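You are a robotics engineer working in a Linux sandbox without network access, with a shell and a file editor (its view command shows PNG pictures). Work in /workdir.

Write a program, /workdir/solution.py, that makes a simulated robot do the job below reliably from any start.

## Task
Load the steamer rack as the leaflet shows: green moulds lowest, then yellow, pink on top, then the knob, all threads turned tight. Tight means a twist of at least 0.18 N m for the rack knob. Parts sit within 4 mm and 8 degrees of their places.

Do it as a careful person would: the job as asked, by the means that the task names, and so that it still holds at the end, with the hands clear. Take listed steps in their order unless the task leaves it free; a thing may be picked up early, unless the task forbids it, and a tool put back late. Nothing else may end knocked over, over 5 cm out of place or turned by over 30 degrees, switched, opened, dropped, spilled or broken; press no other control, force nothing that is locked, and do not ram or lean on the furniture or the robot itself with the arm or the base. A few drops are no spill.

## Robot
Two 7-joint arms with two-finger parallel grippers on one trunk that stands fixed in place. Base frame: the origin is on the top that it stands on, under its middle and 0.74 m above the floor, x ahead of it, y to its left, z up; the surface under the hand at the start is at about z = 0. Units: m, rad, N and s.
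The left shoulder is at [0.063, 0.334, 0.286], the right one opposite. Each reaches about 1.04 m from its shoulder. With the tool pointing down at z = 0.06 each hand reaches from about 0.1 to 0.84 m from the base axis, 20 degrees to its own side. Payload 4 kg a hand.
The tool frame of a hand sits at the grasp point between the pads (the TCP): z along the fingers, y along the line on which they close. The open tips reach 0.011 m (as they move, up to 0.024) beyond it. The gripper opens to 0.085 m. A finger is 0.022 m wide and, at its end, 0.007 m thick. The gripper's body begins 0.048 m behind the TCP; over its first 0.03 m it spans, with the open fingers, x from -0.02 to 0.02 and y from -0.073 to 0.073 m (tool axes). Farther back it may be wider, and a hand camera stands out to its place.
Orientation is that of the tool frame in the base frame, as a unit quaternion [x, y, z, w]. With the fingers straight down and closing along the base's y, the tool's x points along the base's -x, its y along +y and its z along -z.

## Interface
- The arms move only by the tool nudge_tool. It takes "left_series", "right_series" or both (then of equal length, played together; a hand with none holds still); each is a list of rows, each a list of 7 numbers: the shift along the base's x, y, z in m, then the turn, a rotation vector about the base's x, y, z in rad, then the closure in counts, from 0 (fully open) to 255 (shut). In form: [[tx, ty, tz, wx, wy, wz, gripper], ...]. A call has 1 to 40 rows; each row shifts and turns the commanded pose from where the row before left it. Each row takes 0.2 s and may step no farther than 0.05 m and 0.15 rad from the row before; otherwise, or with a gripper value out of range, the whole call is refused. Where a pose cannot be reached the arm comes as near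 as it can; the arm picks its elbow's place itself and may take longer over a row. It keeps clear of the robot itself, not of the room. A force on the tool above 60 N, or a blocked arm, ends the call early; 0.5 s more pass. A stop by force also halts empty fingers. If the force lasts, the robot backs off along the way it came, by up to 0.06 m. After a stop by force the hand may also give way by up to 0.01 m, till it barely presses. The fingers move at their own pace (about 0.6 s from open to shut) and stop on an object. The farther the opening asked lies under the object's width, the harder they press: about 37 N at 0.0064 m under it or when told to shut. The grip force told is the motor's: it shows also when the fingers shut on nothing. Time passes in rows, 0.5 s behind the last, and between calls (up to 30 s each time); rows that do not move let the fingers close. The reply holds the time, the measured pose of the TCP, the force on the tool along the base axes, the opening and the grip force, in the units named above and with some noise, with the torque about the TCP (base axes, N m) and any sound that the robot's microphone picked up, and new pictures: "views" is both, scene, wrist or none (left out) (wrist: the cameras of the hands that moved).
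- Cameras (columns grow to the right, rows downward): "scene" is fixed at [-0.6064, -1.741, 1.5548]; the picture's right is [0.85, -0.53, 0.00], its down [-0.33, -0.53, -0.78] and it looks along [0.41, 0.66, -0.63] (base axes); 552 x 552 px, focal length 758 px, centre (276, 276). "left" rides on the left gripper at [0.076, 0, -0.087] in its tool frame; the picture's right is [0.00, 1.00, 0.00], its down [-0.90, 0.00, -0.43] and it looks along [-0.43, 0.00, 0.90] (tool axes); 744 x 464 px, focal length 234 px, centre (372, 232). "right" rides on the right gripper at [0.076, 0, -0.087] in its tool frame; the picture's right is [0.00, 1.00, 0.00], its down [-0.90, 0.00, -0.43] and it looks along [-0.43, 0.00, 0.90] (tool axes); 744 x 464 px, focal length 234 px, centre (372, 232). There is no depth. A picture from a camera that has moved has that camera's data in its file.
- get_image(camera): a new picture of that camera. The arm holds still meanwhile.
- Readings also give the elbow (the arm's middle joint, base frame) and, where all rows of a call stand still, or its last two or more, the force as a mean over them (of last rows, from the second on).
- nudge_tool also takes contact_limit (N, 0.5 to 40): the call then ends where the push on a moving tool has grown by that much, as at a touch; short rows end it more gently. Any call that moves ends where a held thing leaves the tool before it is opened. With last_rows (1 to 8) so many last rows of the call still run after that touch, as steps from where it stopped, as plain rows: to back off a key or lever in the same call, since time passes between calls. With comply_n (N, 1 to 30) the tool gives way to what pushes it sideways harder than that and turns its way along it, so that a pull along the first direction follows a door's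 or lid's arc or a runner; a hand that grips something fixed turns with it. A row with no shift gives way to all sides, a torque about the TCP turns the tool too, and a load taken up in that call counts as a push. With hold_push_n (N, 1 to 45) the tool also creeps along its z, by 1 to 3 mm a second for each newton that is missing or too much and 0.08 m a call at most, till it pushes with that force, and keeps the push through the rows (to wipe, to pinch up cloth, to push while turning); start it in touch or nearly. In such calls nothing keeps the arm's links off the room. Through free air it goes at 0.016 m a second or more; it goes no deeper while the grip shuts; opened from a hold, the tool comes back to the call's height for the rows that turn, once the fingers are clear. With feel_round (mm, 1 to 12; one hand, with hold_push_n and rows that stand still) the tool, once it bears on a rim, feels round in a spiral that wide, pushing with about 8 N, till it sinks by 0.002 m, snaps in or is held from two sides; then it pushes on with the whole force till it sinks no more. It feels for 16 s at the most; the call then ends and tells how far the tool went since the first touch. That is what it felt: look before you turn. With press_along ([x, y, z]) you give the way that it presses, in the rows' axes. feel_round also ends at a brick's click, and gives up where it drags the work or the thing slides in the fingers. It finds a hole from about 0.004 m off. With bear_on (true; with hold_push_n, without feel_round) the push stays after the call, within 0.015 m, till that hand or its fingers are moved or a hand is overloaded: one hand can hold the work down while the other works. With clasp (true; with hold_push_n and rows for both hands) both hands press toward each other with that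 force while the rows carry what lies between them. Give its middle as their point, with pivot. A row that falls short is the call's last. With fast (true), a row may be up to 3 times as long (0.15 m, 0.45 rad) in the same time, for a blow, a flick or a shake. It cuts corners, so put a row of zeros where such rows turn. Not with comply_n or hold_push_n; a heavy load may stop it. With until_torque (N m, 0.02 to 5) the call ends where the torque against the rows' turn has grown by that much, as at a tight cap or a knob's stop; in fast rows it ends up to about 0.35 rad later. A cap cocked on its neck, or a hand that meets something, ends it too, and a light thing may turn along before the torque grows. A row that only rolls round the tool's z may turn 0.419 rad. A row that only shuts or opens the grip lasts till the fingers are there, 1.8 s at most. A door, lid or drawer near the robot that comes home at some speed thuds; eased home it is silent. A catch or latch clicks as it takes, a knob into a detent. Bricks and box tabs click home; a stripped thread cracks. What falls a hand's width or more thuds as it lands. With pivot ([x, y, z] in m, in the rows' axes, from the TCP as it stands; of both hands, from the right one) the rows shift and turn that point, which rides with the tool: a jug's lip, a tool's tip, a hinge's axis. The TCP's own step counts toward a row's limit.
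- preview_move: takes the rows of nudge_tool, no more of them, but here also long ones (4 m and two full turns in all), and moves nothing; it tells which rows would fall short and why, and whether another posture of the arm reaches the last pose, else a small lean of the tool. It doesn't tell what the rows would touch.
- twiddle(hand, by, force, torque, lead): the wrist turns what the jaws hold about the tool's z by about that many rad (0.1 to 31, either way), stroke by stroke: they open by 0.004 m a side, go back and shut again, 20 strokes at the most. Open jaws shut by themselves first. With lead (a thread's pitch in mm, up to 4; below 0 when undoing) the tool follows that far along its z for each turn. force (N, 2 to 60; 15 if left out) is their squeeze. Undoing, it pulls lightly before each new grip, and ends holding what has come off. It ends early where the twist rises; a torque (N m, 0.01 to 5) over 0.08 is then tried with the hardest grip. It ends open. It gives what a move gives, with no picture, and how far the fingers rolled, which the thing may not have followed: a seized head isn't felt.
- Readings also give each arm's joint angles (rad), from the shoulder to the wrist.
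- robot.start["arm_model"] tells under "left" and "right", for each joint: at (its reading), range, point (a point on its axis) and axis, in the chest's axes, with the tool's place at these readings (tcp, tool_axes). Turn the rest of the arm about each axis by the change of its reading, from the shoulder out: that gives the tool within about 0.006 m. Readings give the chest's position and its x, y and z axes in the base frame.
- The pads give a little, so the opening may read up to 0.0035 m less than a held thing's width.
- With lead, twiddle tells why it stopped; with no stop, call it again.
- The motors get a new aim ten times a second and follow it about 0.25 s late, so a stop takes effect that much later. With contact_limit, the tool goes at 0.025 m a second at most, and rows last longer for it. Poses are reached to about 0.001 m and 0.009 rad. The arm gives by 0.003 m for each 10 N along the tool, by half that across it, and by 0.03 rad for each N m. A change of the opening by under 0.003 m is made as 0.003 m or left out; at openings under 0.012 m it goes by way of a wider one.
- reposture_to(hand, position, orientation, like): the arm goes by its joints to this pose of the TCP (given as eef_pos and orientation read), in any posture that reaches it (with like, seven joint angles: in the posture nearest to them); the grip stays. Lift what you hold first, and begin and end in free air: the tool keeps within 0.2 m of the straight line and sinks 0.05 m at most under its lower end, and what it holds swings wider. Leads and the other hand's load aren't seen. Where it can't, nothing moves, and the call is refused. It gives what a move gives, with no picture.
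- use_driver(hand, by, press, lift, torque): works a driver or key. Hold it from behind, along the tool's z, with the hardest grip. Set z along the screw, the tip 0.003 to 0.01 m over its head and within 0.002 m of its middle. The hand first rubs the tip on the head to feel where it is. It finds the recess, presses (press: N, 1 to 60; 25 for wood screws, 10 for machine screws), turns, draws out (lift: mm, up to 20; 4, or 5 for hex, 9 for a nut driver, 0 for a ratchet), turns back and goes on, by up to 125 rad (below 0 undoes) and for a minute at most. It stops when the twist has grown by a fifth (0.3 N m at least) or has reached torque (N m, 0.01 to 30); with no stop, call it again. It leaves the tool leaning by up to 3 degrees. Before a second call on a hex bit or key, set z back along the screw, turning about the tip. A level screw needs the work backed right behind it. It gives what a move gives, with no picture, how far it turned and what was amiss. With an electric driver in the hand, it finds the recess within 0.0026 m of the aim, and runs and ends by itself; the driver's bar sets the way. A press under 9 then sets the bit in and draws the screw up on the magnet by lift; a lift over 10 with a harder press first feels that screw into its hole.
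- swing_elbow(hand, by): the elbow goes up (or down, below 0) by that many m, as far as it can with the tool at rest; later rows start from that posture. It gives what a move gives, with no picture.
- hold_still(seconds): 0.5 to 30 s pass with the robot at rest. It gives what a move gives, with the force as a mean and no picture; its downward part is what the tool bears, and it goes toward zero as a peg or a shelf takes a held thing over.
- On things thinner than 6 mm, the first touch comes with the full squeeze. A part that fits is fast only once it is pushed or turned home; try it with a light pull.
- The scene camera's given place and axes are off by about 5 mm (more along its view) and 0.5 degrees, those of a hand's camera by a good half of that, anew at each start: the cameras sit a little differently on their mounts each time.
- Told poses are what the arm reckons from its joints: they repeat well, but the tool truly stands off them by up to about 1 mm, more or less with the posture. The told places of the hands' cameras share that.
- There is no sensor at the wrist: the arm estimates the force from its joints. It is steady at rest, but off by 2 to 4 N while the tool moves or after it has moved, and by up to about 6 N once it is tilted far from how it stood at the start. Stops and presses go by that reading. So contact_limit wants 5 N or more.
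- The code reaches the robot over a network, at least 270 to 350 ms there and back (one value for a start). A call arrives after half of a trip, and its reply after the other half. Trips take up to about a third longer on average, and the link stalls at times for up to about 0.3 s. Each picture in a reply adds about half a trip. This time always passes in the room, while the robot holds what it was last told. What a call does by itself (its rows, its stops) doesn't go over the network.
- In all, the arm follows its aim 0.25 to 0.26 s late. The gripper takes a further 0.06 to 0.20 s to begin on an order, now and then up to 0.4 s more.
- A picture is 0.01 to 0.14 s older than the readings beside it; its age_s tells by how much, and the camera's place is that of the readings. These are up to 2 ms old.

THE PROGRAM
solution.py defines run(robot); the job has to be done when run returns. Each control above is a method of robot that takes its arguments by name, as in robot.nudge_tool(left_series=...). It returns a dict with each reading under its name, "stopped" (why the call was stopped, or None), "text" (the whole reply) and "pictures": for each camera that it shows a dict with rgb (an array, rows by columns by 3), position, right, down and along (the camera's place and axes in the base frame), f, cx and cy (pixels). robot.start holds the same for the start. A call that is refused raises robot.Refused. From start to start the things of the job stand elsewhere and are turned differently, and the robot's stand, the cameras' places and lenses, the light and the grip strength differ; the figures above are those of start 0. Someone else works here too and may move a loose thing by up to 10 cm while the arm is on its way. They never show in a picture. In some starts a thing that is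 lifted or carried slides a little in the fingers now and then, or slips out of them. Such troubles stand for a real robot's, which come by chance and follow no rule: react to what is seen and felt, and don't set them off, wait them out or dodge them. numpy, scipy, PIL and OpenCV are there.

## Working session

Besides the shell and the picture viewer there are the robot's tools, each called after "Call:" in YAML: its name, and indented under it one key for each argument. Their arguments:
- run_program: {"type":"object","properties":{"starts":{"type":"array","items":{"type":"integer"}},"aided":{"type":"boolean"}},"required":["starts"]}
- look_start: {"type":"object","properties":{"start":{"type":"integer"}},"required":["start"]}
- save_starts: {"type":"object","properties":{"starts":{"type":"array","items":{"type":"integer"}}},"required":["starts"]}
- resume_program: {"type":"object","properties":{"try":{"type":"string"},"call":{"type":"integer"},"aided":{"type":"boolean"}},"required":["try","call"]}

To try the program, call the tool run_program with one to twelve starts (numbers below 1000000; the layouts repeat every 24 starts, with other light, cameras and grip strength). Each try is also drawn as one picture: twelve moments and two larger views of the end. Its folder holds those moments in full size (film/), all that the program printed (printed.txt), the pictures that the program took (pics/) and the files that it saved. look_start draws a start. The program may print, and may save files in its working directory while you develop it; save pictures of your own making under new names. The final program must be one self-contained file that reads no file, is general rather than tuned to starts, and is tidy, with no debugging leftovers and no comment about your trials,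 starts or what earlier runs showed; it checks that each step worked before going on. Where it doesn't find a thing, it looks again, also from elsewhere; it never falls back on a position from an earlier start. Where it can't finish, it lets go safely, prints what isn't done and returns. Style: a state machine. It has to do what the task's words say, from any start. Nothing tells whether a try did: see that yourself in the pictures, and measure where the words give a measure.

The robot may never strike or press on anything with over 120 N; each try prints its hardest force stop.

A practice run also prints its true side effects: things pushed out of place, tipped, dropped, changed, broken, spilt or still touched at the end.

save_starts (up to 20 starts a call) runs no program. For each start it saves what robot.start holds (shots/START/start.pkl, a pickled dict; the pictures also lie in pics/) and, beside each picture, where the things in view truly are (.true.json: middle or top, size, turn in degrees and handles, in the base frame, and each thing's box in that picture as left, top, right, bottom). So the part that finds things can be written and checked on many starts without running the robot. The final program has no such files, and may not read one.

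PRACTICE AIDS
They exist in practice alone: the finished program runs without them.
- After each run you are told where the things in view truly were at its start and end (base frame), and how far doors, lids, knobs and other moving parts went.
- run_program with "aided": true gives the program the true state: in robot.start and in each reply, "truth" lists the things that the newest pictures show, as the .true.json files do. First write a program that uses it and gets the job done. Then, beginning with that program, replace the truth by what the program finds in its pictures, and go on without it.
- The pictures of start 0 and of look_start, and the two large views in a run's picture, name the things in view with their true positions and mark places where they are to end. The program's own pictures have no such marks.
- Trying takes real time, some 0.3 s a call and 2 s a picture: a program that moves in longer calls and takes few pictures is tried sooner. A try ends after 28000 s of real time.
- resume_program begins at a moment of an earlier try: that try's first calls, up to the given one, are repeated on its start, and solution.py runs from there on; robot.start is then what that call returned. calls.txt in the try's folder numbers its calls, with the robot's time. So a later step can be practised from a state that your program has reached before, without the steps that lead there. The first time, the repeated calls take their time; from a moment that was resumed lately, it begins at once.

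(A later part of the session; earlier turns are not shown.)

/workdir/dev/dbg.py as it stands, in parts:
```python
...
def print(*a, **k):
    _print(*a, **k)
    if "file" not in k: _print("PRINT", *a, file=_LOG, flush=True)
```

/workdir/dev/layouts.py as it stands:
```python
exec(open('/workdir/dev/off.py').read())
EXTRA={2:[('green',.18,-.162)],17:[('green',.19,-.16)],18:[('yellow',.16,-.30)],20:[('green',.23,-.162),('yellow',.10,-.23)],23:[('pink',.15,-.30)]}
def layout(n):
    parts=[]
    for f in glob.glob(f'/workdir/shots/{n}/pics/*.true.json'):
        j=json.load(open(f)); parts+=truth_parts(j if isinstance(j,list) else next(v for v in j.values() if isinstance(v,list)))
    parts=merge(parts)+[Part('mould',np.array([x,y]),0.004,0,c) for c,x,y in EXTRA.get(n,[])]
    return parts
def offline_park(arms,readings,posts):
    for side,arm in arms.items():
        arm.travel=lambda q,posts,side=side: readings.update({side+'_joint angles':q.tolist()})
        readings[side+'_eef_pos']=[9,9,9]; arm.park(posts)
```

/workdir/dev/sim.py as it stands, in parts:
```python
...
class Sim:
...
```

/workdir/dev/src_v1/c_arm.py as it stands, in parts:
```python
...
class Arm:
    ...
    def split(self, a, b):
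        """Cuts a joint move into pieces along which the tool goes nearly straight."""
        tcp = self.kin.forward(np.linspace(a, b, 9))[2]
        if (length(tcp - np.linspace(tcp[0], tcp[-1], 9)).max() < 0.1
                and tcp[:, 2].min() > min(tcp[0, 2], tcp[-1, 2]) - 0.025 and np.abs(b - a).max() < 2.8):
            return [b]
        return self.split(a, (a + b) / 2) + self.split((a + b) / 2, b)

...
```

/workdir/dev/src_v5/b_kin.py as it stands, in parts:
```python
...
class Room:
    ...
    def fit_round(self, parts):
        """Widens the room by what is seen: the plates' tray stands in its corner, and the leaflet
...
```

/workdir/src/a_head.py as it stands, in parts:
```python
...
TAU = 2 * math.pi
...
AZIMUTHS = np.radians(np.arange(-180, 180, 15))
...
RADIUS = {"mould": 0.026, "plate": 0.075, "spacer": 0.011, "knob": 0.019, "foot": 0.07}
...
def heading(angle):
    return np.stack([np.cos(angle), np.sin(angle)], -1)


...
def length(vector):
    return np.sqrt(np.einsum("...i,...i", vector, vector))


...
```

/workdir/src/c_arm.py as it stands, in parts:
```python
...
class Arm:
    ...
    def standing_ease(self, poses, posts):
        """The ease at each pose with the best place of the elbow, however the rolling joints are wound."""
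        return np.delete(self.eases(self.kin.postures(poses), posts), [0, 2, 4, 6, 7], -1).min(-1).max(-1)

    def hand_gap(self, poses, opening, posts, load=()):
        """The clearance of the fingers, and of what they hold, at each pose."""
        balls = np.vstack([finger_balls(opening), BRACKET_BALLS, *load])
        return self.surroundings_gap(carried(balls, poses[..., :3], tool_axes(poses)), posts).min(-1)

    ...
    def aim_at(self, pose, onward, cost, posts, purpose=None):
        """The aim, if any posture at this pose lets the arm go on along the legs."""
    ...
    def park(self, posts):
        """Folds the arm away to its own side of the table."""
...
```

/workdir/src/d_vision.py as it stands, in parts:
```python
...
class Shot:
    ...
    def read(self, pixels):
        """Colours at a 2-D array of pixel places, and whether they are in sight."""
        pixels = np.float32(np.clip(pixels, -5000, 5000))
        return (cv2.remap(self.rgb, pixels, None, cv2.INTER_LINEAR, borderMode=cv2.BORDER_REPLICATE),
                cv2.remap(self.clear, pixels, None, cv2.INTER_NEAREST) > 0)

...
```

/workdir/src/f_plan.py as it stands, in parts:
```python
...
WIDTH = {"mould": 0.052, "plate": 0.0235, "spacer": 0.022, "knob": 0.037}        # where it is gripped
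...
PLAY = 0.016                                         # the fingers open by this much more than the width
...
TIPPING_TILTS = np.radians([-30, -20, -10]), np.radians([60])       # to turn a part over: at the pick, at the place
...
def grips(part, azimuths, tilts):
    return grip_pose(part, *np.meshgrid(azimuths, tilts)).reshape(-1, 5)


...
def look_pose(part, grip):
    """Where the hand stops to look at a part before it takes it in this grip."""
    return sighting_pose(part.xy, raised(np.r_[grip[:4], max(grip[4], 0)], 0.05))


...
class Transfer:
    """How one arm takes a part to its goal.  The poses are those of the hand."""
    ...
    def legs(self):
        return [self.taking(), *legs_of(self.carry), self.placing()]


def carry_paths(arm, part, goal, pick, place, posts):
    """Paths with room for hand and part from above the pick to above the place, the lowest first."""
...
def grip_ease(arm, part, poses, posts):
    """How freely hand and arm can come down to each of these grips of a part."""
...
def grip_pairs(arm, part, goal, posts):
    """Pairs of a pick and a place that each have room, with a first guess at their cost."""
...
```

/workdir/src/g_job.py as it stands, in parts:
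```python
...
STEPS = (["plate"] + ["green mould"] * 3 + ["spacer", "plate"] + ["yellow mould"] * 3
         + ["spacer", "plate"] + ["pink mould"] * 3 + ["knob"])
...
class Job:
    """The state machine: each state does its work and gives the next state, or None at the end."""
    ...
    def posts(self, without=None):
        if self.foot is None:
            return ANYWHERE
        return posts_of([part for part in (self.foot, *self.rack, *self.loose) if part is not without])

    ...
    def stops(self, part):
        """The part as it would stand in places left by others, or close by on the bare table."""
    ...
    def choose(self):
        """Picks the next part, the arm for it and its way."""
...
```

```bash
cd /workdir; cat src/g_job.py
```

```text
# -------------------------------------------------------------------------------------- the job

STEPS = (["plate"] + ["green mould"] * 3 + ["spacer", "plate"] + ["yellow mould"] * 3
         + ["spacer", "plate"] + ["pink mould"] * 3 + ["knob"])
SURVEY_VIEWS = (("right", (0.33, -0.04, 0.36), 0), ("right", (0.3, -0.16, 0.36), -90), ("right", (0.3, -0.45, 0.36), 180),
                ("left", (0.38, 0.22, 0.33), 0), ("left", (0.32, -0.05, 0.36), 90), ("left", (0.33, 0.25, 0.36), 180))
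MORE_VIEWS = (("right", (0.1, -0.6, 0.36), 90), ("right", (-0.12, -0.17, 0.36), -60), ("right", (-0.18, -0.4, 0.36), 0),
              ("left", (0.2, 0.2, 0.36), -90), ("left", (0.45, 0.3, 0.33), -90), ("right", (0.42, -0.2, 0.36), 90))
ANYWHERE = [(0.3, 0, 1.0, 0, ROD_TOP + 0.005)]      # a post for a rod that has not been seen yet
TOUCH = 8                                            # N; ends a move that meets something
SQUEEZE = {"mould": 0.004, "plate": 0.012, "spacer": 0.012, "knob": 0.012}     # opening asked under the width
PITCH, THREAD_TURNS = 0.0015, 6
PUSH = 14                                            # N, on the knob while it is tightened
TIGHT = 0.45                                         # N m; the 0.18 asked for, with room for the reading's error
MOST_SETBACKS = 8                                    # for any one step
MOST_RELAYS = 3


def best_sighted(sightings, wanted):
    """The wanted parts, as far as they were sighted, each where it was seen most and best."""
    groups = []
    for score, part in sorted(sightings, key=lambda entry: -entry[0]):
        group = next((g for g in groups if g[1].name == part.name and length(g[1].xy - part.xy) < 0.02), None)
        if group:
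            group[0] += score - 0.4
        else:
            groups.append([score - 0.4, part])
    parts = []
    for weight, part in sorted(groups, key=lambda group: -group[0]):
        if (weight > 0.22 and sum(other.name == part.name for other in parts) < wanted.count(part.name)
                and not any(overlap(part, other) for other in parts)):
            parts.append(part)
    return parts


def overlap(part, other):
    return length(part.xy - other.xy) < 0.8 * (RADIUS[part.kind] + RADIUS[other.kind])


def same(part, other):
    return part.name == other.name and length(part.xy - other.xy) < 0.01


class Job:
    """The state machine: each state does its work and gives the next state, or None at the end."""

    def __init__(self, robot):
        self.robot, self.room, readings = robot, Room(), dict(robot.start)
        self.arms = {side: Arm(robot, side, readings, self.room) for side in ("left", "right")}
        self.arms["left"].other, self.arms["right"].other = self.arms["right"], self.arms["left"]
        self.foot = None
        self.loose, self.rack = [], []               # parts on the table, and those on the rack
        self.vacant = []                             # parts as they stood before they were taken
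        self.rack_in_doubt = False
        self.way = self.transfer = None
        self.hold = None                             # the held part's underside, in the tool frame
        self.realignments = 0
        self.turns = None                            # of the knob, while it is being screwed on
        self.views_taken, self.setbacks, self.relays = Counter(), Counter(), Counter()

    def run(self):
        state = self.survey
        while state:
            try:
                state = state()
            except Exception as trouble:             # whatever went wrong, the hands are still to end clear
                print(f"{state.__name__}: {trouble}")
                self.setbacks[len(self.rack)] += 1
                if state == self.give_up:
                    return
                state = self.recover if self.setbacks[len(self.rack)] <= MOST_SETBACKS else self.give_up

    # -- what is known of the table

    def posts(self, without=None):
        if self.foot is None:
            return ANYWHERE
        return posts_of([part for part in (self.foot, *self.rack, *self.loose) if part is not without])

    def missing(self):
        return list(Counter(STEPS[len(self.rack):]) - Counter(part.name for part in self.loose))

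    @property
    def top_plate(self):
        return next((part for part in self.rack[::-1] if part.kind == "plate"), None)

    def look_from(self, side, eye, azimuth):
        """A picture from about there, or else from as far as the arm has come."""
        arm = self.arms[side]
        self.views_taken[side, eye, azimuth] += 1
        try:
            arm.other.park(self.posts())
            arm.stand_over(np.array(eye), math.radians(azimuth), self.posts())
        except Trouble as trouble:
            print(f"looking round: {trouble}")
        return arm.shot()

    def notice(self, shot):
        """Takes note of parts that a picture shows in a new place; tells whether there are any."""
        for part in self.rack:
            shot.hide(covering_balls(part))
        known = self.loose + ([] if self.rack else [self.foot])
        found = detect(shot, 0.5)
        unseen = [part for part in known if not any(same(part, seen) for _, seen in found)]
        for part, (_, seen) in product(self.loose, found):
            if same(part, seen) and length(seen.xy - shot.eye[:2]) < 0.02:       # it is seen best from straight above
                part.xy = seen.xy
        changed = False
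        for score, seen in found:
            if (score < 0.6 or any(overlap(part, seen) and (part not in unseen or same(part, seen)) for part in known)
                    or fit([shot], [seen])[0] < 0.5):
                continue
            former = [part for part in unseen if part.name == seen.name and length(part.xy - seen.xy) < STRAYING]
            seen.views = [shot]
            if seen.name in self.missing():
                self.loose.append(seen)
            elif former:
                part = min(former, key=lambda part: length(part.xy - shot.eye[:2]))
                part.xy, part.yaw, part.views = seen.xy, seen.yaw, seen.views
                unseen.remove(part)
            else:
                continue
            changed = True
        return changed

    def sight_rack(self, shot, astray=False):
        """Measures the uppermost plate, which turns freely, or the bare foot; tells whether it was seen."""
        disc, stack = self.top_plate or self.foot, [self.foot, *self.rack]
        tier = stack.index(disc)
        filled = [length(holes(disc) - part.xy).argmin() for part in stack[tier:] if part.kind == "mould"]
        seen = sight_disc(shot, disc, filled, astray)
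        self.rack_in_doubt = seen is None
        if seen:
            spin = turn(2, seen.yaw - disc.yaw)[:2, :2]
            for part in stack[tier + 1:]:
                part.xy = seen.xy + spin @ (part.xy - disc.xy)
            if length(seen.xy - self.foot.xy) > 0.003:
                for part in stack[:tier]:
                    part.xy = part.xy + seen.xy - disc.xy
            disc.xy, disc.yaw = seen.xy, seen.yaw
        return not self.rack_in_doubt

    # -- states: finding the parts

    def survey(self):
        """Looks over the whole table, and finds from that how the cameras truly sit on the hands."""
        first = Shot(self.arms["left"], self.robot.start["pictures"]["left"])
        self.room.fit_round([part for _, part in detect(first, 0.5) if part.kind == "plate"])
        sightings, overview = [], []
        for count, view in enumerate(SURVEY_VIEWS + MORE_VIEWS, 1):
            overview.append(self.look_from(*view))
            sightings += detect(overview[-1], 0.5)
            parts = best_sighted(sightings, STEPS + ["foot"])
            self.room.fit_round(parts)
            if count >= len(SURVEY_VIEWS) and len(parts) > len(STEPS):
                break
        if not {"foot", "plate", "mould"} <= {part.kind for part in parts}:
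            raise Trouble("the rack's foot and the trays were not all found")
        for side in ("right", "left"):
            views = [shot for shot in overview if shot.arm.side == side]
            marks = [part for part in parts if part.kind in ("plate", "foot") or (part.kind, side) == ("mould", "right")]
            fit(views, marks, (8, 5, 3, 2), mount=True)
            for part in parts:
                part.views = part.views + views
                if part.kind in ("spacer", "knob"):
                    fit(views, [part], (6, 3, 2))
        self.foot = next(part for part in parts if part.kind == "foot")
        self.loose = [part for part in parts if part is not self.foot]
        return self.search

    def search(self):
        """Looks again, view by view, till the rack and all that it still needs have been seen."""
        near = self.transfer.arm.position[:2] if self.transfer else self.foot.xy
        views = sorted(SURVEY_VIEWS + MORE_VIEWS, key=lambda view: 0.15 * self.views_taken[view] + length(view[1][:2] - near))
        if self.rack_in_doubt:
            views.insert(0, (self.transfer.arm.side, (*self.foot.xy, 0.36), 0))
        if self.transfer:
            views.insert(0, None)                    # from where the hand is
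        while self.rack_in_doubt or self.missing():
            if not views:
                print("not found:", ", ".join(self.missing()) or "the rack")
                return self.give_up
            view = views.pop(0)
            shot = self.look_from(*view) if view else self.transfer.arm.shot()
            if self.rack_in_doubt:
                self.sight_rack(shot, astray=True)
            self.notice(shot)
        return self.choose

    # -- states: planning

    def goals(self):
        """The places on the rack that the next part may go to."""
        name, xy, plate = STEPS[len(self.rack)], self.foot.xy, self.top_plate
        if name == "plate" and plate:
            return [Part(name, xy, plate.base + TIER, plate.yaw)]
        if name == "plate":
            return [Part(name, xy, COLLAR_TOP, handiest_yaw(self.arms["right"], self.foot, self.posts()))]
        if name in ("spacer", "knob"):
            return [Part(name, xy, plate.top)]
        return [seated_mould(plate, hole, name.split()[0]) for hole in holes(plate)
                if not any(part.name == name and length(part.xy - hole) < 0.02 for part in self.rack)]

    def direct(self, arms, parts, goals, patience):
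        """A way to a transfer to one of the goals, for the first of these arms and parts that has one."""
        ways = (arm.way_to(islice(transfer_aims(arm, part, goals, self.posts(part), patience), 8), self.posts(), 2 * patience)
                for arm in arms for part in parts)
        return next(filter(None, ways), None)

    def stops(self, part):
        """The part as it would stand in places left by others, or close by on the bare table."""
        vacated = [replace(part, xy=spot.xy, base=spot.base, views=[]) for spot in self.vacant
                   if RADIUS[spot.kind] >= RADIUS[part.kind]]
        close_by = [replace(part, xy=xy, base=0.0, views=[]) for xy in part.xy + 0.08 * heading(np.arange(12) * TAU / 12)
                    if 0.03 < xy[0] < self.room.shelf_front - 0.125 - RADIUS[part.kind]]
        for stops in (vacated, close_by):
            free = [stop for stop in stops if all(length(stop.xy - other.xy) > RADIUS[stop.kind] + RADIUS[other.kind] + 0.005
                                                  for other in (self.foot, *self.loose) if other is not part)]
            yield from sorted(free, key=lambda stop: length(stop.xy - (0.33, -0.2 if part.kind == "mould" else 0.1)))[:4]

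    def relay(self, arms, parts, goals):
        """A way to a transfer to a stop, from which the part can then be taken to a goal."""
        self.relays[len(self.rack)] += 1
        for part in parts if self.relays[len(self.rack)] <= MOST_RELAYS else ():
            for stop in self.stops(part):
                onward = (aim for arm in arms for aim in transfer_aims(arm, stop, goals, self.posts(part), 15))
                way = any(onward) and self.direct(arms, [part], [stop], 25)
                if way:
                    return way
        return None

    def choose(self):
        """Picks the next part, the arm for it and its way."""
        if len(self.rack) == len(STEPS):
            return self.finish
        name = STEPS[len(self.rack)]
        arms = [self.arms[side] for side in (("right", "left") if "mould" in name else ("left", "right"))]
        first = arms[0].kin.shoulder[:2] if "mould" in name else self.foot.xy
        named = sorted((part for part in self.loose if part.name == name), key=lambda part: length(part.xy - first))
        parts, goals = [part for part in named if not part.tip], self.goals()
        if not parts:                                # it has to be turned over first, by a quarter turn at a time
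            parts = named[:1]
            goals = [replace(stop, tip=0.0 if stop.lying else math.pi / 2) for stop in self.stops(parts[0])]
        arms[1].park(self.posts())
        self.way = self.direct(arms[:1], parts, goals, 20)
        if self.way is None:
            arms[0].park(self.posts())
            self.way = (self.direct(arms[1:], parts, goals, 20) or self.relay(arms, parts, goals)
                        or self.direct(arms, parts, goals, 100))
        if self.way is None:
            self.loose = [part for part in self.loose if part.name != name]
            raise Trouble(f"no way was found to bring a {name} to the rack")
        self.transfer = self.way.aim.purpose
        return self.approach

    # -- states: one transfer

    def approach(self):
        """Brings the camera over the part and measures it."""
        move = self.transfer
        arm, part = move.arm, move.part
        arm.set_opening(WIDTH[part.kind] + PLAY)
        arm.go(self.way.legs, self.posts(), ahead=move.legs())
        shot = arm.shot()
        if self.notice(shot):
            return self.choose
        seen = replace(part)
        if measure(shot, seen, height=True) < 0.4 or not same(part, seen):
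            self.loose.remove(part)
            arm.shunned.append(move.pick)
            raise Trouble(f"the {part.name} is not where it was")
        fit([shot] + [view for view in part.views if view.arm is arm], [seen], (3, 2), height=True)
        seen.base = np.clip(seen.base, 0, TRAY_FLOOR)
        fit([shot], [seen], (3, 2))
        part.xy, part.base, part.yaw = seen.xy, seen.base, seen.yaw
        move.pick = grip_pose(part, *move.pick[3:])
        return self.grasp

    def grasp(self):
        move = self.transfer
        arm, part = move.arm, move.part
        self.loose.remove(part)
        arm.move(raised(move.pick, arm.pose[2] - move.pick[2]), raised(move.pick, 0.025))
        if arm.glide(move.pick, contact_limit=TOUCH):
            arm.shunned.append(move.pick)
            raise Trouble(f"the fingers met something on their way down to the {part.name}")
        arm.set_opening(WIDTH[part.kind] - SQUEEZE[part.kind])
        self.hold = (np.r_[part.xy, part.base] - arm.position) @ arm.axes
        self.vacant.append(part)
        self.check_grip()
        return self.carry

    def check_grip(self):
        arm, part = self.transfer.arm, self.transfer.part
        if not arm.holds(WIDTH[part.kind]):
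            raise Trouble(f"the {part.name} is not in the fingers")

    def held(self):
        """The part in the fingers, as it stands now."""
        move = self.transfer
        place = move.arm.position + move.arm.axes @ self.hold
        return replace(move.part, xy=place[:2], base=place[2], yaw=move.part.yaw + wrap(move.arm.pose[3] - move.pick[3]))

    def pose_for(self, base):
        """The pose that brings the held part to this height over its goal."""
        move, held = self.transfer, self.held()
        return move.arm.pose + np.r_[move.goal.xy - held.xy, base - held.base, 0, 0]

    def carry(self):
        move = self.transfer
        move.arm.move(raised(move.pick, 0.01), step=0.006)
        move.arm.move(move.carry[0])
        move.arm.go(legs_of(move.carry), self.posts(), ahead=[move.placing()])
        self.check_grip()
        self.realignments = 0
        return self.align if move.part.tip == move.goal.tip else self.set_down

    def set_down(self):
        """Lowers a part that has been turned over by feel; how it comes to rest remains to be seen."""
        move = self.transfer
        move.arm.move(raised(move.place, 0.015))
        move.arm.glide(raised(move.place, -0.02), contact_limit=TOUCH)
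        self.let_go()
        return self.search

    def align(self):
        """Measures the part in the fingers, and its goal, with the same camera."""
        move = self.transfer
        arm, goal = move.arm, move.goal
        if move.screwed:
            arm.move(sighting_pose(goal.xy, arm.pose))
        shot, held, expected = arm.shot(), self.held(), goal.xy
        match = measure_held(shot, held)
        if match > 0.3 and (held.kind != "knob" or length(held.xy - self.held().xy) > 0.0015):
            self.hold = (np.r_[held.xy, held.base] - arm.position) @ arm.axes
        shot.hide_part(held)
        if goal.racked and not self.sight_rack(shot):
            arm.shunned.append(move.place)
            raise Trouble("the rack is not where it was")
        if move.threaded:
            goal.xy = self.foot.xy = sight_rod(shot, self.foot.xy)
        elif goal.racked:
            goal.xy = min(holes(self.top_plate), key=lambda hole: length(hole - goal.xy))
        off = length(goal.xy - (expected if move.screwed else held.xy))
        arm.move(self.pose_for(self.held().base))
        self.realignments += 1
        return self.align if off > 0.003 and self.realignments < 3 else self.seat

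    def seat(self):
        """Lowers the part by feel, over the rod or into its hole."""
        move = self.transfer
        arm, goal = move.arm, move.goal
        stopped = move.threaded and arm.glide(self.pose_for(ROD_TOP + 0.006), contact_limit=TOUCH)
        stopped = stopped or arm.glide(self.pose_for(goal.base - 0.001), contact_limit=TOUCH)
        self.check_grip()
        if self.held().base > (ROD_TOP - 0.002 if move.screwed else goal.base + 0.009):
            arm.shunned.append(move.place)
            self.rack_in_doubt = True
            raise Trouble(f"the {goal.name} did not go down to its place: {stopped}")
        move.place, self.turns = arm.pose, 0.0 if move.screwed else None
        return self.screw if move.screwed else self.release

    def release(self):
        move = self.transfer
        move.arm.set_opening(WIDTH[move.part.kind] + PLAY)
        self.hold = self.turns = None
        (self.rack if move.goal.racked else self.loose).append(move.goal)
        move.arm.move(way_out(move.goal, move.arm.pose))
        return self.check if move.goal.racked and not move.screwed else self.choose

    def shows_in_place(self, shot, part):
        return self.sight_rack(shot) and (part.kind != "mould" or part.colour == colour_name(
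            shot.colours(part.xy, part.top, (0.005, 0.011, 0.017)), share=0.5))

    def check(self):
        """Looks whether the part stays in its place on the rack; if in doubt, also from other sides."""
        arm, goal = self.transfer.arm, self.transfer.goal
        for by in (0, 1.0, -2.0):
            if by:
                arm.stand_over(np.r_[goal.xy, 0.35], arm.pose[3] + by, self.posts())
            if self.shows_in_place(arm.shot(), goal):
                return self.choose
        self.rack.remove(goal)
        raise Trouble(f"the {goal.name} is not seen in its place")

    # -- states: the knob

    def regrip(self, roll, stroke):
        """Takes the knob afresh, with the hand at this roll from where it set it on, and room for a stroke."""
        arm, place = self.transfer.arm, self.transfer.place
        arm.set_opening(WIDTH["knob"] + PLAY)
        place = raised(place, -PITCH * min(self.turns, THREAD_TURNS))
        start, end = turned(place, wrap(arm.pose[3] - place[3])), turned(place, roll)
        arm.move(start)
        arm.go(legs_between([start, end]), self.posts(), ahead=legs_between([end, turned(end, stroke)]))
        arm.set_opening(WIDTH["knob"] - SQUEEZE["knob"])
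        self.check_grip()

    def twist(self, by, **options):
        """Rolls the hand with the knob; tells whether the twist has stopped it."""
        arm = self.transfer.arm
        start = arm.pose
        stopped = arm.glide(turned(start, by), **options)
        self.turns += wrap(start[3] - arm.pose[3]) / TAU
        return "torque" in (stopped or "")

    def screw(self):
        """Runs the knob down its thread, stroke by stroke, till it is nearly home."""
        while self.turns < THREAD_TURNS - 0.2:
            self.regrip(0, -STROKE)
            if self.twist(-min(STROKE, TAU * (THREAD_TURNS - 0.1 - self.turns)), until_torque=TIGHT + 0.1):
                break
        return self.tighten

    def pressed_tight(self):
        """A slow stroke, pressing on the knob so that the rack's foot does not spin along."""
        arm = self.transfer.arm
        self.regrip(-0.5, -0.45)
        tight = self.twist(-0.45, swing=0.018, hold_push_n=PUSH, until_torque=TIGHT)
        arm.set_opening(WIDTH["knob"] + PLAY)
        if not tight:                                # the push has left the commanded pose lower
            arm.glide(raised(arm.pose, 0.0005 * PUSH))
            arm.aim = arm.position, arm.axes
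        return tight

    def tighten(self):
        """The knob is tight once the twist has stopped two strokes running."""
        if self.turns > THREAD_TURNS + 2:
            print("The knob turns without getting tight.")
            return self.unscrew
        if not (self.pressed_tight() and self.pressed_tight()):
            return self.screw
        if self.turns < THREAD_TURNS - 2:
            print("The knob jams before it is down.")
            return self.unscrew
        return self.release

    def unscrew(self):
        """Takes a knob that has not run true off its thread again."""
        while self.turns > -1:
            self.regrip(-STROKE, STROKE)
            self.twist(STROKE)
        self.turns = None
        raise Trouble("the knob has to be set on afresh")

    def finish(self):
        print("The rack is loaded and its knob is tight.")
        self.retire()

    def retire(self):
        for arm in self.arms.values():
            try:
                arm.park(self.posts())
            except Trouble as trouble:
                print(f"parking: {trouble}")

    # -- states: after a setback

    def recover(self):
        """Sets down what is still held where it came from, and gets the hand clear."""
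        if self.turns is not None:
            return self.screw
        if self.holding():
            self.put_back()
        elif self.hold is not None and self.fell_home():
            return self.release
        self.let_go()
        return self.search if self.foot else self.survey

    def fell_home(self):
        """Whether a part that has left the fingers must have dropped straight into its place."""
        move, part = self.transfer, self.held()
        lined_up = length(part.xy - move.goal.xy) < 0.004
        return lined_up and move.goal.racked and (not move.threaded or part.base < ROD_TOP) and not move.screwed

    def holding(self):
        return self.hold is not None and self.transfer.arm.holds(WIDTH[self.transfer.part.kind])

    def put_back(self):
        move = self.transfer
        arm, part = move.arm, move.part
        way = move.carry[length(move.carry[:, :2] - arm.pose[:2]).argmin()::-1].copy()
        way[:, 3] += arm.pose[3] - way[0, 3] - wrap(arm.pose[3] - way[0, 3])
        arm.go(legs_of([arm.pose, raised(arm.pose, max(way[0, 2] - arm.pose[2], 0)), *way]), self.posts())
        move.goal = part
        arm.move(self.pose_for(self.held().base))
        arm.glide(self.pose_for(part.base - 0.001), contact_limit=TOUCH)
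        self.loose.append(part)

    def let_go(self):
        if self.transfer:
            self.transfer.arm.set_opening(WIDTH[self.transfer.part.kind] + PLAY)
            self.hold = None
            self.transfer.arm.rise(self.posts())

    def give_up(self):
        """Lowers what is held till it rests on something, lets go, and gets the hands clear."""
        print("Not done:", ", ".join(STEPS[len(self.rack):]))
        try:
            if self.holding() and self.turns is None:
                arm = self.transfer.arm
                arm.glide(raised(arm.pose, -self.held().base), contact_limit=TOUCH)
            self.let_go()
        except Trouble as trouble:
            print(f"letting go: {trouble}")
        self.retire()


def run(robot):
    Job(robot).run()
```

```bash
cd /workdir; cat dev/sim.py; cat dev/t_tip.py; cat dev/dbg.py; cat dev/off.py; cat dev/par.sh
```

```text
"""kinematic dry run of the job's planning and motion; no vision"""
exec(open('/workdir/dev/layouts.py').read())
VIEWS=int(os.environ.get('VIEWS',0))
class Sim:
    class Refused(Exception): pass
    def __init__(s,n):
        s.start=pickle.load(open(f'/workdir/shots/{n if os.path.exists(f"/workdir/shots/{n}") else n%24}/start.pkl','rb')); s.t=0; s.sw=0; s.rng=np.random.default_rng(n); s.worst=9; s.trace=[]
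        s.kin={k:Kinematics(s.start['arm_model'][k],np.array(s.start['chest position'])) for k in('left','right')}
        s.q={k:np.array(s.start[k+'_joint angles']) for k in s.kin}
        s.aim={k:(np.array(s.start[k+'_eef_pos']),Rotation.from_quat(s.start[k+'_orientation']).as_matrix()) for k in s.kin}; s.op={k:.085 for k in s.kin}
    def reply(s,k):
        return {k+'_joint angles':s.q[k].tolist(),k+'_eef_pos':s.aim[k][0].tolist(),k+'_orientation':Rotation.from_matrix(s.aim[k][1]).as_quat().tolist(),k+'_opening':s.op[k],k+'_finger_force':30,'stopped':None}
    def nudge_tool(s,left_series=None,right_series=None,**o):
        k='left' if left_series else 'right'
        for r in left_series or right_series:
            assert length(np.array(r[:3]))<=.05 and length(np.array(r[3:6]))<=.15, r
            s.aim[k]=s.aim[k][0]+r[:3],Rotation.from_rotvec(r[3:6]).as_matrix()@s.aim[k][1]
            for _ in range(2): s.q[k]=s.kin[k].step(s.q[k],*s.aim[k])[0]
            s.op[k]=.085*(1-r[6]/255); s.t+=.2; s.trace.append((k,s.q[k]))
        s.t+=.9; return s.reply(k)
    def swing_elbow(s,hand,by):
        kin=s.kin[hand]; q=s.q[hand]; z0=kin.elbow_height(q); by+=s.rng.normal(0,.003)-.003*np.sign(by); s.sw+=1; s.t+=2
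        for _ in range(200):
            J,rise,_,_=kin.jacobian(q); f=np.linalg.svd(J)[0][:,-1]; rate=f@rise
            if abs(rate)<.027*(by>0) or abs(kin.elbow_height(q)-z0)>abs(by): break
            q=kin.step(q+.03*f*np.sign(rate*by),*s.aim[hand])[0]
        s.q[hand]=q; return s.reply(hand)
def dry(n,seed=0,verbose=False):
    sim=Sim(n); job=Job(sim); parts=layout(n%24); line=[]; t0=time.process_time(); rng=np.random.default_rng(seed)
    for name,c in (Counter(STEPS)-Counter(p.name for p in parts)).items():
        for _ in range(c): parts.append(Part('mould',np.array([.05+.07*len(parts)%3,-.5]),0,0,name.split()[0])); line.append('(added)')
    if seed:
        rng=np.random.default_rng([seed,n]); room=Room(); room.fit_round(parts)
        for p in [parts[k] for k in rng.choice(len(parts),int(os.environ.get('MOVED',3)),replace=False)]:
            for _ in range(50):
                xy=p.xy+rng.uniform(.04,.1)*heading(rng.uniform(0,TAU))
                if all(length(xy-o.xy)>RADIUS[p.kind]+RADIUS[o.kind]+.012 for o in parts if o is not p) and min(length(xy-(.063,y)) for y in(.334,-.334,0))>RADIUS[p.kind]+.08 and room.gap(np.array([[*xy,.02,RADIUS[p.kind]]]))[0]>.025: p.xy=xy; line.append(f'[{p.kind[0]}]'); break
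    try:
        job.room.fit_round([p for _,p in detect(Shot(job.arms['left'],sim.start['pictures']['left']),.5) if p.kind=='plate'])
        for v in SURVEY_VIEWS*VIEWS:
            arm=job.arms[v[0]]; t1=sim.t
            try: arm.other.park(job.posts()); arm.stand_over(np.array(v[1]),math.radians(v[2]),job.posts())
            except Trouble as e: line.append(f'VIEW{SURVEY_VIEWS.index(v)}:{str(e)[4:28]}'); continue
            d=abs(math.degrees(wrap(arm.pose[3]-math.radians(v[2])))); line.append(f'{sim.t-t1:.0f}'+(f'v{d:.0f}' if d>20 else ''))
            job.room.fit_round([p for p in parts if length(p.xy-v[1][:2])<.3])
        job.foot=[p for p in parts if p.kind=='foot'][0]; job.loose=[p for p in parts if p.kind!='foot']; job.room.fit_round(parts); line.append(f'survey{sim.t:.0f}s')
        while len(job.rack)<int(os.environ.get('UPTO',15)):
            t1=time.process_time()
            try:
                st=job.choose(); m=job.transfer
                if st!=job.approach: raise Trouble('no way')
                pass; arm=m.arm; t1=time.process_time()-t1
                arm.set_opening(WIDTH[m.part.kind]+PLAY); arm.go(job.way.legs,job.posts(m.part),ahead=m.legs())
            except Trouble as e:
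                if 'no room' not in str(e) or line.count('re')>3: raise
                line.append('re'); continue
            job.loose.remove(m.part); job.vacant.append(m.part)
            arm.move(m.taking()); arm.go(legs_of(m.carry),job.posts(),ahead=[m.placing()]); arm.move(m.placing())
            if len(line)>40: raise Trouble('loop')
            (job.rack if m.goal.racked else job.loose).append(m.goal)
            line.append(f"{m.part.kind[0]}{arm.side[0].upper()}{'' if m.goal.racked else '~'}{job.way.cost:.1f}"+(f'({t1:.0f}s)' if t1>10 else ''))
        job.finish=None
        for arm in job.arms.values(): arm.park(job.posts())
    except Trouble as e:
        line.append(f'FAIL {STEPS[len(job.rack)%15]} {e} '+' '.join(f'{a.side[0]}{a.q.round(1)}' for a in job.arms.values()))
    print(n,f'cpu{time.process_time()-t0:.0f} t{sim.t:.0f} sw{sim.sw}',' '.join(line),flush=True); return job
if __name__=='__main__':
    for a in sys.argv[1:]: dry(*map(int,a.split(':')))
exec(open('/workdir/dev/sim.py').read().split("if __name__")[0])
def case(n,seed,verbose=False):
    rng=np.random.default_rng([n,seed]); sim=Sim(n); job=Job(sim); parts=layout(n%24)
    job.foot=[p for p in parts if p.kind=='foot'][0]; job.loose=[p for p in parts if p.kind!='foot']; job.room.fit_round(parts)
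    k=rng.choice([i for i,s in enumerate(STEPS) if s!='plate'])
    def take(name):
        first=job.arms['right'].kin.shoulder[:2] if 'mould' in name else job.foot.xy
        p=min((p for p in job.loose if p.name==name),key=lambda p:length(p.xy-first)); job.loose.remove(p); job.vacant.append(p); return p
    p=None
    for i in range(k+1):
        q=take(STEPS[i])
        if i==k: p=q
    n_done=k
    while 'mould' in STEPS[k] and STEPS[n_done+1]==STEPS[k]: take(STEPS[k]); n_done+=1
    for i in range(n_done): job.rack.append(job.goals()[0])
    for _ in range(200):
        xy=p.xy+rng.uniform(.01,.05)*heading(rng.uniform(0,TAU))+(job.foot.xy-p.xy)*rng.uniform(0,.4)*(rng.random()<.3)
        if all(length(xy-o.xy)>RADIUS[p.kind]+RADIUS[o.kind]+.002 for o in [job.foot]+job.loose): break
    t=replace(p,xy=xy,base=.002,tip=math.pi if rng.random()<.2 and p.kind!='spacer' else math.pi/2,yaw=rng.uniform(-math.pi,math.pi)); job.loose.append(t)
    for arm in job.arms.values(): arm.park(job.posts())
    t0=time.process_time(); head=f'{n}:{seed} {t.name} {t.xy} tip {math.degrees(t.tip):.0f} yaw {math.degrees(t.yaw):.0f}'
    try:
        job.choose(); m=job.transfer; print(head,'OK',m.arm.side,'tilt',round(math.degrees(m.pick[4])),'to',m.goal.xy,f'tip {m.goal.tip:.1f} cpu {time.process_time()-t0:.0f}',flush=True)
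    except Trouble as e:
        job.loose.append(t); info=[]
        for arm in job.arms.values():
            picks=grips(t,[t.yaw+math.pi] if t.lying else AZIMUTHS[::8],np.radians([-30,-20,-10,0,10]))[:5]; posts=job.posts(t)
            info.append(f"{arm.side} hand {(arm.hand_gap(picks,WIDTH[t.kind]+PLAY,posts)*1000).round()} arm {arm.standing_ease(picks,posts).round(1)} places {[int((grip_ease(arm,replace(s,tip=0),grips(replace(s,tip=0),AZIMUTHS,TIPPING_TILTS[1]),posts)>=0).sum()) for s in job.stops(t)]}")
        print(head,'FAIL',f'cpu {time.process_time()-t0:.0f}',*info,sep='\n     ' if 0 else ' ',flush=True)
for a in sys.argv[1:]: case(*map(int,a.split(':')))


# ---- development harness
import pickle as _pk, time as _tm, traceback as _tb
_LOG = open("log.txt", "w")
def L(*a):
    print(*a, file=_LOG, flush=True)
np.set_printoptions(precision=4, suppress=True, linewidth=200)
_N = [0, 0]; _SEEN = []; _JOB = [None]
def _shot(self):
    r = self.robot.get_image(camera=self.side); p = r["pictures"][self.side]; _N[0] += 1; _N[1] += 1
    job = _JOB[0]
    d = dict(side=self.side, picture=p, truth=r.get("truth"), mount=self.mount, readings={k: v for k, v in self.readings.items() if k not in ("pictures", "truth", "arm_model")}, state=getattr(job, "_state", ""))
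    for k in ("loose", "rack"): d[k] = [(q.kind, q.xy, q.base, q.yaw, q.colour) for q in getattr(job, k)]
    d["foot"] = job.foot and job.foot.xy
    T = job.transfer
    if T: d["move"] = dict(part=(T.part.kind, T.part.xy, T.part.base, T.part.yaw, T.part.colour), goal=(T.goal.kind, T.goal.xy, T.goal.base, T.goal.yaw, T.goal.colour), pick=T.pick)
    _pk.dump(d, open(f"s{_N[0]:03d}.pkl", "wb")); L(f"  #{_N[1]} shot s{_N[0]:03d}", self.side)
    if r.get("truth"):
        for t in r["truth"]:
            if t["name"].split()[-1] in RADIUS and t["centre"][2] < 0.03 or t["name"].endswith("foot"):
                if not any(n == t["name"] and length(np.array(c[:2]) - t["centre"][:2]) < 0.004 for n, c in _SEEN):
                    if job.foot is not None: L("    TRUTH NEW PLACE", t["name"], t["centre"], t.get("yaw"), t.get("tilt"))
                    _SEEN.append((t["name"], t["centre"]))
    if r.get("truth") and job.foot is not None:
        L("    truth near rack:", [(t["name"].split()[0][:3] + t["name"].split()[-1][:2], t["centre"], t.get("yaw"), t.get("tilt")) for t in r["truth"] if length(np.array(t.get("centre", [9, 9])[:2]) - job.foot.xy) < 0.08][-4:])
    return Shot(self, p)
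Arm.shot = _shot
_call = Arm.call
def _c(self, control, **a):
    _call(self, control, **a); r = self.readings; _N[1] += 1
    rows = a.get(self.side + "_series")
    L(f"  #{_N[1]} t{r['t']} {self.side[0]} {len(rows) if rows else 'other'} {({k: v for k, v in a.items() if 'series' not in k and k not in ('position', 'orientation', 'like', 'hand')})} pos {self.position} F {r[self.side + '_contact_force']} M {r[self.side + '_moment']} open {self.opening} grip {r[self.side + '_finger_force']} q {self.q.round(2)} stop {r['stopped']}",
      [l for l in r["text"].split("\n") if not l.startswith(("left_", "right_", "t:", "chest", "truth", "left joints allow", "right joints allow"))][:4] or "")
    _QS.append((_N[1], self.side, self.q))
    return r["stopped"]
_QS = []
Arm.call = _c
_fit = fit
def fit(shots, parts, *a, **k):
    before = [np.r_[p.xy, p.base] for p in parts]; m = _fit(shots, parts, *a, **k)
    if len(parts) == 1: L(f"  fit {parts[0].name} n{len(shots)} -> {parts[0].xy} base {parts[0].base:.4f} yaw {math.degrees(parts[0].yaw):.1f} d {((np.r_[parts[0].xy, parts[0].base] - before[0]) * 1000).round(1)} match {m.round(2)}")
    else: L(f"  fit {len(parts)} parts match {m.round(2)} mount {(shots[0].arm.mount * 1000).round(1)}")
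    return m
def _wrap(name):
    f = getattr(Job, name)
    def g(self):
        _JOB[0] = self; self._state = name; t = _tm.process_time(); L(f"== {name} (rack {len(self.rack)})")
        try: n = f(self)
        except Exception as e:
            L("!! ", name, repr(e))
            if not isinstance(e, Trouble): L(_tb.format_exc())
            raise
        if name == "choose" and n == self.approach: T = self.transfer; L(f"  plan {T.arm.side} {T.part.name} {T.part.xy} -> {T.goal.xy} az {np.degrees(T.pick[3]):.0f}->{np.degrees(T.place[3]):.0f} tilt {np.degrees(T.pick[4]):.0f} cost {self.way.cost:.2f} legs {len(self.way.legs)} cpu {_tm.process_time() - t:.1f}")
        if name == "survey": L("  parts", [(p.name, p.xy.round(4).tolist()) for p in [self.foot] + self.loose if p])
        return n
    g.__name__ = name
    setattr(Job, name, g)
for _n, _f in list(vars(Job).items()):
    if callable(_f) and _n in ("survey", "choose", "approach", "grasp", "carry", "align", "seat", "release", "check", "tighten", "screw", "recover", "finish", "give_up", "put_back", "unscrew", "search"): _wrap(_n)

_sr = sight_rod
def sight_rod(shot, xy, *a):
    r = _sr(shot, xy, *a); L("  rod", r, ((r - xy) * 1000).round(1)); return r
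_nt = Job.notice
def _notice(self, shot):
    c = _nt(self, shot)
    if c: L("  NOTICED", [(p.name, p.xy.round(3).tolist()) for p in [self.foot] + self.loose])
    return c
Job.notice = _notice

_sd = sight_disc
def sight_disc(shot, disc, *a):
    r = _sd(shot, disc, *a); L("  disc", disc.kind, None if r is None else (((r.xy - disc.xy) * 1000).round(1), round(math.degrees(r.yaw - disc.yaw), 1))); return r
_print = print
def print(*a, **k):
    _print(*a, **k)
    if "file" not in k: _print("PRINT", *a, file=_LOG, flush=True)
"""offline helpers: load the sources, make arms from saved readings"""
import glob, pickle, sys, os, json, time
for f in sorted(glob.glob('/workdir/src/*.py')): exec(compile(open(f).read(), f, 'exec'))
np.set_printoptions(precision=3, suppress=True, linewidth=220)
class FakeRobot:
    class Refused(Exception): pass
    def __init__(s, n): s.start = pickle.load(open(f'/workdir/shots/{n%24}/start.pkl', 'rb'))
def make_arms(n):
    robot = FakeRobot(n); room = Room(); readings = dict(robot.start)
    arms = {s: Arm(robot, s, readings, room) for s in ("left", "right")}
    arms["left"].other, arms["right"].other = arms["right"], arms["left"]
    return arms, readings, room
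KINDS = {'foot':'foot','plate':'plate','mould':'mould','spacer':'spacer','knob':'knob'}
def truth_parts(truth):
    out = []
    for t in truth:
        k = t['name'].split()[-1]
        if k in KINDS:
            c = t['centre']; col = t['name'].split()[0] if k == 'mould' else ''
            out.append(Part(k, np.array(c[:2]), round(c[2] - HEIGHT[k] / 2, 4), math.radians(t['yaw'] + 90), col))
    return out
def merge(parts):
    out = []
    for p in parts:
        if not any(p.kind == o.kind and length(p.xy - o.xy) < 0.01 for o in out): out.append(p)
    return out
def load_survey(d):
    n = int(d.rstrip('/').split('start')[-1]); arms, readings, room = make_arms(n)
    shots = []; truth = []
    for v in pickle.load(open(d + '/survey.pkl', 'rb')):
        readings.update(v['readings']); s = Shot(arms[v['side']], v['picture']); s.i = v['i']; s.raw = v['picture']['rgb']; shots.append(s); truth += truth_parts(v['truth'] or [])
    return arms, shots, merge(truth)
def load_shot(d, n):
    k = int(d.rstrip('/').split('start')[-1]); arms, readings, room = make_arms(k)
    v = pickle.load(open(f'{d}/s{n:03d}.pkl', 'rb')); readings.update(v['readings']); arm = arms[v['side']]; arm.mount = v['mount']
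    v['rack'] = [Part(*a) for a in v['rack']]; v['loose'] = [Part(*a) for a in v['loose']]
    return Shot(arm, v['picture']), v
#!/bin/bash
# par.sh out args... : dry runs on two cores
export OMP_NUM_THREADS=1; out=$1; shift; printf '%s\n' "$@" | xargs -P2 -n1 timeout ${TMO:-280} python3 /workdir/dev/sim.py > $out 2>&1; sort -n $out
```

```bash
cd /workdir; export OMP_NUM_THREADS=1; cat > dev/t_tip.py <<'EOF'
exec(open('/workdir/dev/sim.py').read().split("if __name__")[0])
def setup(n,seed):
    rng=np.random.default_rng([n,seed]); sim=Sim(n); job=Job(sim); parts=layout(n%24)
    job.foot=[p for p in parts if p.kind=='foot'][0]; job.loose=[p for p in parts if p.kind!='foot']; job.room.fit_round(parts)
    k=rng.choice([i for i,s in enumerate(STEPS) if s!='plate'])
    def take(name):
        first=job.arms['right'].kin.shoulder[:2] if 'mould' in name else job.foot.xy
        p=min((p for p in job.loose if p.name==name),key=lambda p:length(p.xy-first)); job.loose.remove(p); job.vacant.append(p); return p
    p=None
    for i in range(k+1):
        q=take(STEPS[i])
        if i==k: p=q
    n_done=k
    while any(q.name==p.name for q in job.loose):
        n_done+=1; take(STEPS[n_done])
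    for i in range(n_done): job.rack.append(job.goals()[0])
    for _ in range(200):
        xy=p.xy+rng.uniform(.01,.05)*heading(rng.uniform(0,TAU))+(job.foot.xy-p.xy)*rng.uniform(0,.4)*(rng.random()<.3)
        if all(length(xy-o.xy)>RADIUS[p.kind]+RADIUS[o.kind]+.002 for o in [job.foot]+job.loose): break
    t=replace(p,xy=xy,base=.002,tip=math.pi if rng.random()<.2 and p.kind!='spacer' else math.pi/2,yaw=rng.uniform(-math.pi,math.pi)); job.loose.append(t)
    for arm in job.arms.values(): arm.park(job.posts())
    return job,t
def case(n,seed,verbose=False):
    job,t=setup(n,seed)
    t0=time.process_time(); head=f'{n}:{seed} {t.name} {t.xy} tip {math.degrees(t.tip):.0f} yaw {math.degrees(t.yaw):.0f}'
    try:
        job.choose(); m=job.transfer; print(head,'OK',m.arm.side,'tilt',round(math.degrees(m.pick[4])),round(math.degrees(m.place[4])),'to',m.goal.xy,f'tip {m.goal.tip:.1f} cpu {time.process_time()-t0:.0f}',flush=True)
    except Trouble as e:
        job.loose.append(t); info=[]
        for arm in job.arms.values():
            picks=grips(t,[t.yaw+math.pi] if t.lying else AZIMUTHS[::8],np.radians([-30,-20,-10,0,10]))[:5]; posts=job.posts(t)
            info.append(f"{arm.side} hand {(arm.hand_gap(picks,WIDTH[t.kind]+PLAY,posts)*1000).round()} arm {arm.standing_ease(picks,posts).round(1)} places {[int((grip_ease(arm,replace(s,tip=0),grips(replace(s,tip=0),AZIMUTHS,TIPPING_TILTS[1]),posts)>=0).sum()) for s in job.stops(t)]}")
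        print(head,'FAIL',f'cpu {time.process_time()-t0:.0f}',*info,sep='\n     ' if 0 else ' ',flush=True)
if __name__=='__main__':
  for a in sys.argv[1:]: case(*map(int,a.split(':')))
EOF
cat > dev/t_tip2.py <<'EOF'
exec(open('/workdir/dev/t_tip.py').read().split("if __name__")[0])
for a in sys.argv[1:]:
    job,t=setup(*map(int,a.split(':'))); posts=job.posts(t); print(a,t.name,t.xy,round(math.degrees(t.yaw)),'tip',t.tip)
    goals=[replace(s,tip=0.0 if s.lying else math.pi/2) for s in job.stops(t)]
    for arm in job.arms.values():
        pairs=sorted([p for g in goals for p in grip_pairs(arm,t,g,posts)],key=lambda p:p[0]); c=Counter()
        for _,cost,ends,goal,pick,place in pairs[:40]:
            cs=list(islice(carry_paths(arm,t,goal,pick,place,posts),2))
            if not cs: c['nocarry']+=1; continue
            tr=Transfer(arm,t,goal,pick,cs[0],place)
            aim=arm.aim_at(look_pose(t,pick),tr.legs(),cost,posts,tr)
            if not aim:
                for k in range(len(tr.legs())+1):
                    if not arm.aim_at(look_pose(t,pick),tr.legs()[:k],cost,posts,tr): break
                c[f'noaim{k}/{len(tr.legs())}']+=1
            else: c['ok']+=1
        print('  ',arm.side,len(pairs),dict(c))
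EOF
python3 dev/t_tip2.py 6:1 13:1 16:1 21:1 18:1 0:1
```

```text
Traceback (most recent call last):
  File "/workdir/dev/t_tip2.py", line 1, in <module>
    exec(open('/workdir/dev/t_tip.py').read().split("if __name__")[0])
    ~~~~^^^^^^^^^^^^^^^^^^^^^^^^^^^^^^^^^^^^^^^^^^^^^^^^^^^^^^^^^^^^^^
  File "<string>", line 1
    exec(open('/workdir/dev/sim.py').read().split("
                                                  ^
SyntaxError: unterminated string literal (detected at line 1)
```

```bash
cd /workdir; export OMP_NUM_THREADS=1; sed -i '1s/.*/exec(open("\/workdir\/dev\/t_tip.py").read().rsplit("if __name__",1)[0])/' dev/t_tip2.py; python3 dev/t_tip2.py 6:1 13:1 16:1 21:1 18:1 0:1
```

```text
6:1 green mould [ 0.169 -0.152] 56 tip 1.5707963267948966
   left 0 {}
   right 0 {}
13:1 knob [0.397 0.159] 80 tip 1.5707963267948966
   left 0 {}
   right 0 {}
16:1 yellow mould [ 0.359 -0.343] -16 tip 1.5707963267948966
   left 0 {}
   right 0 {}
21:1 pink mould [ 0.245 -0.339] -25 tip 1.5707963267948966
   left 0 {}
   right 0 {}
18:1 pink mould [ 0.471 -0.123] 176 tip 1.5707963267948966
   left 0 {}
   right 0 {}
0:1 yellow mould [ 0.391 -0.409] -179 tip 1.5707963267948966
   left 0 {}
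   right 0 {}
```

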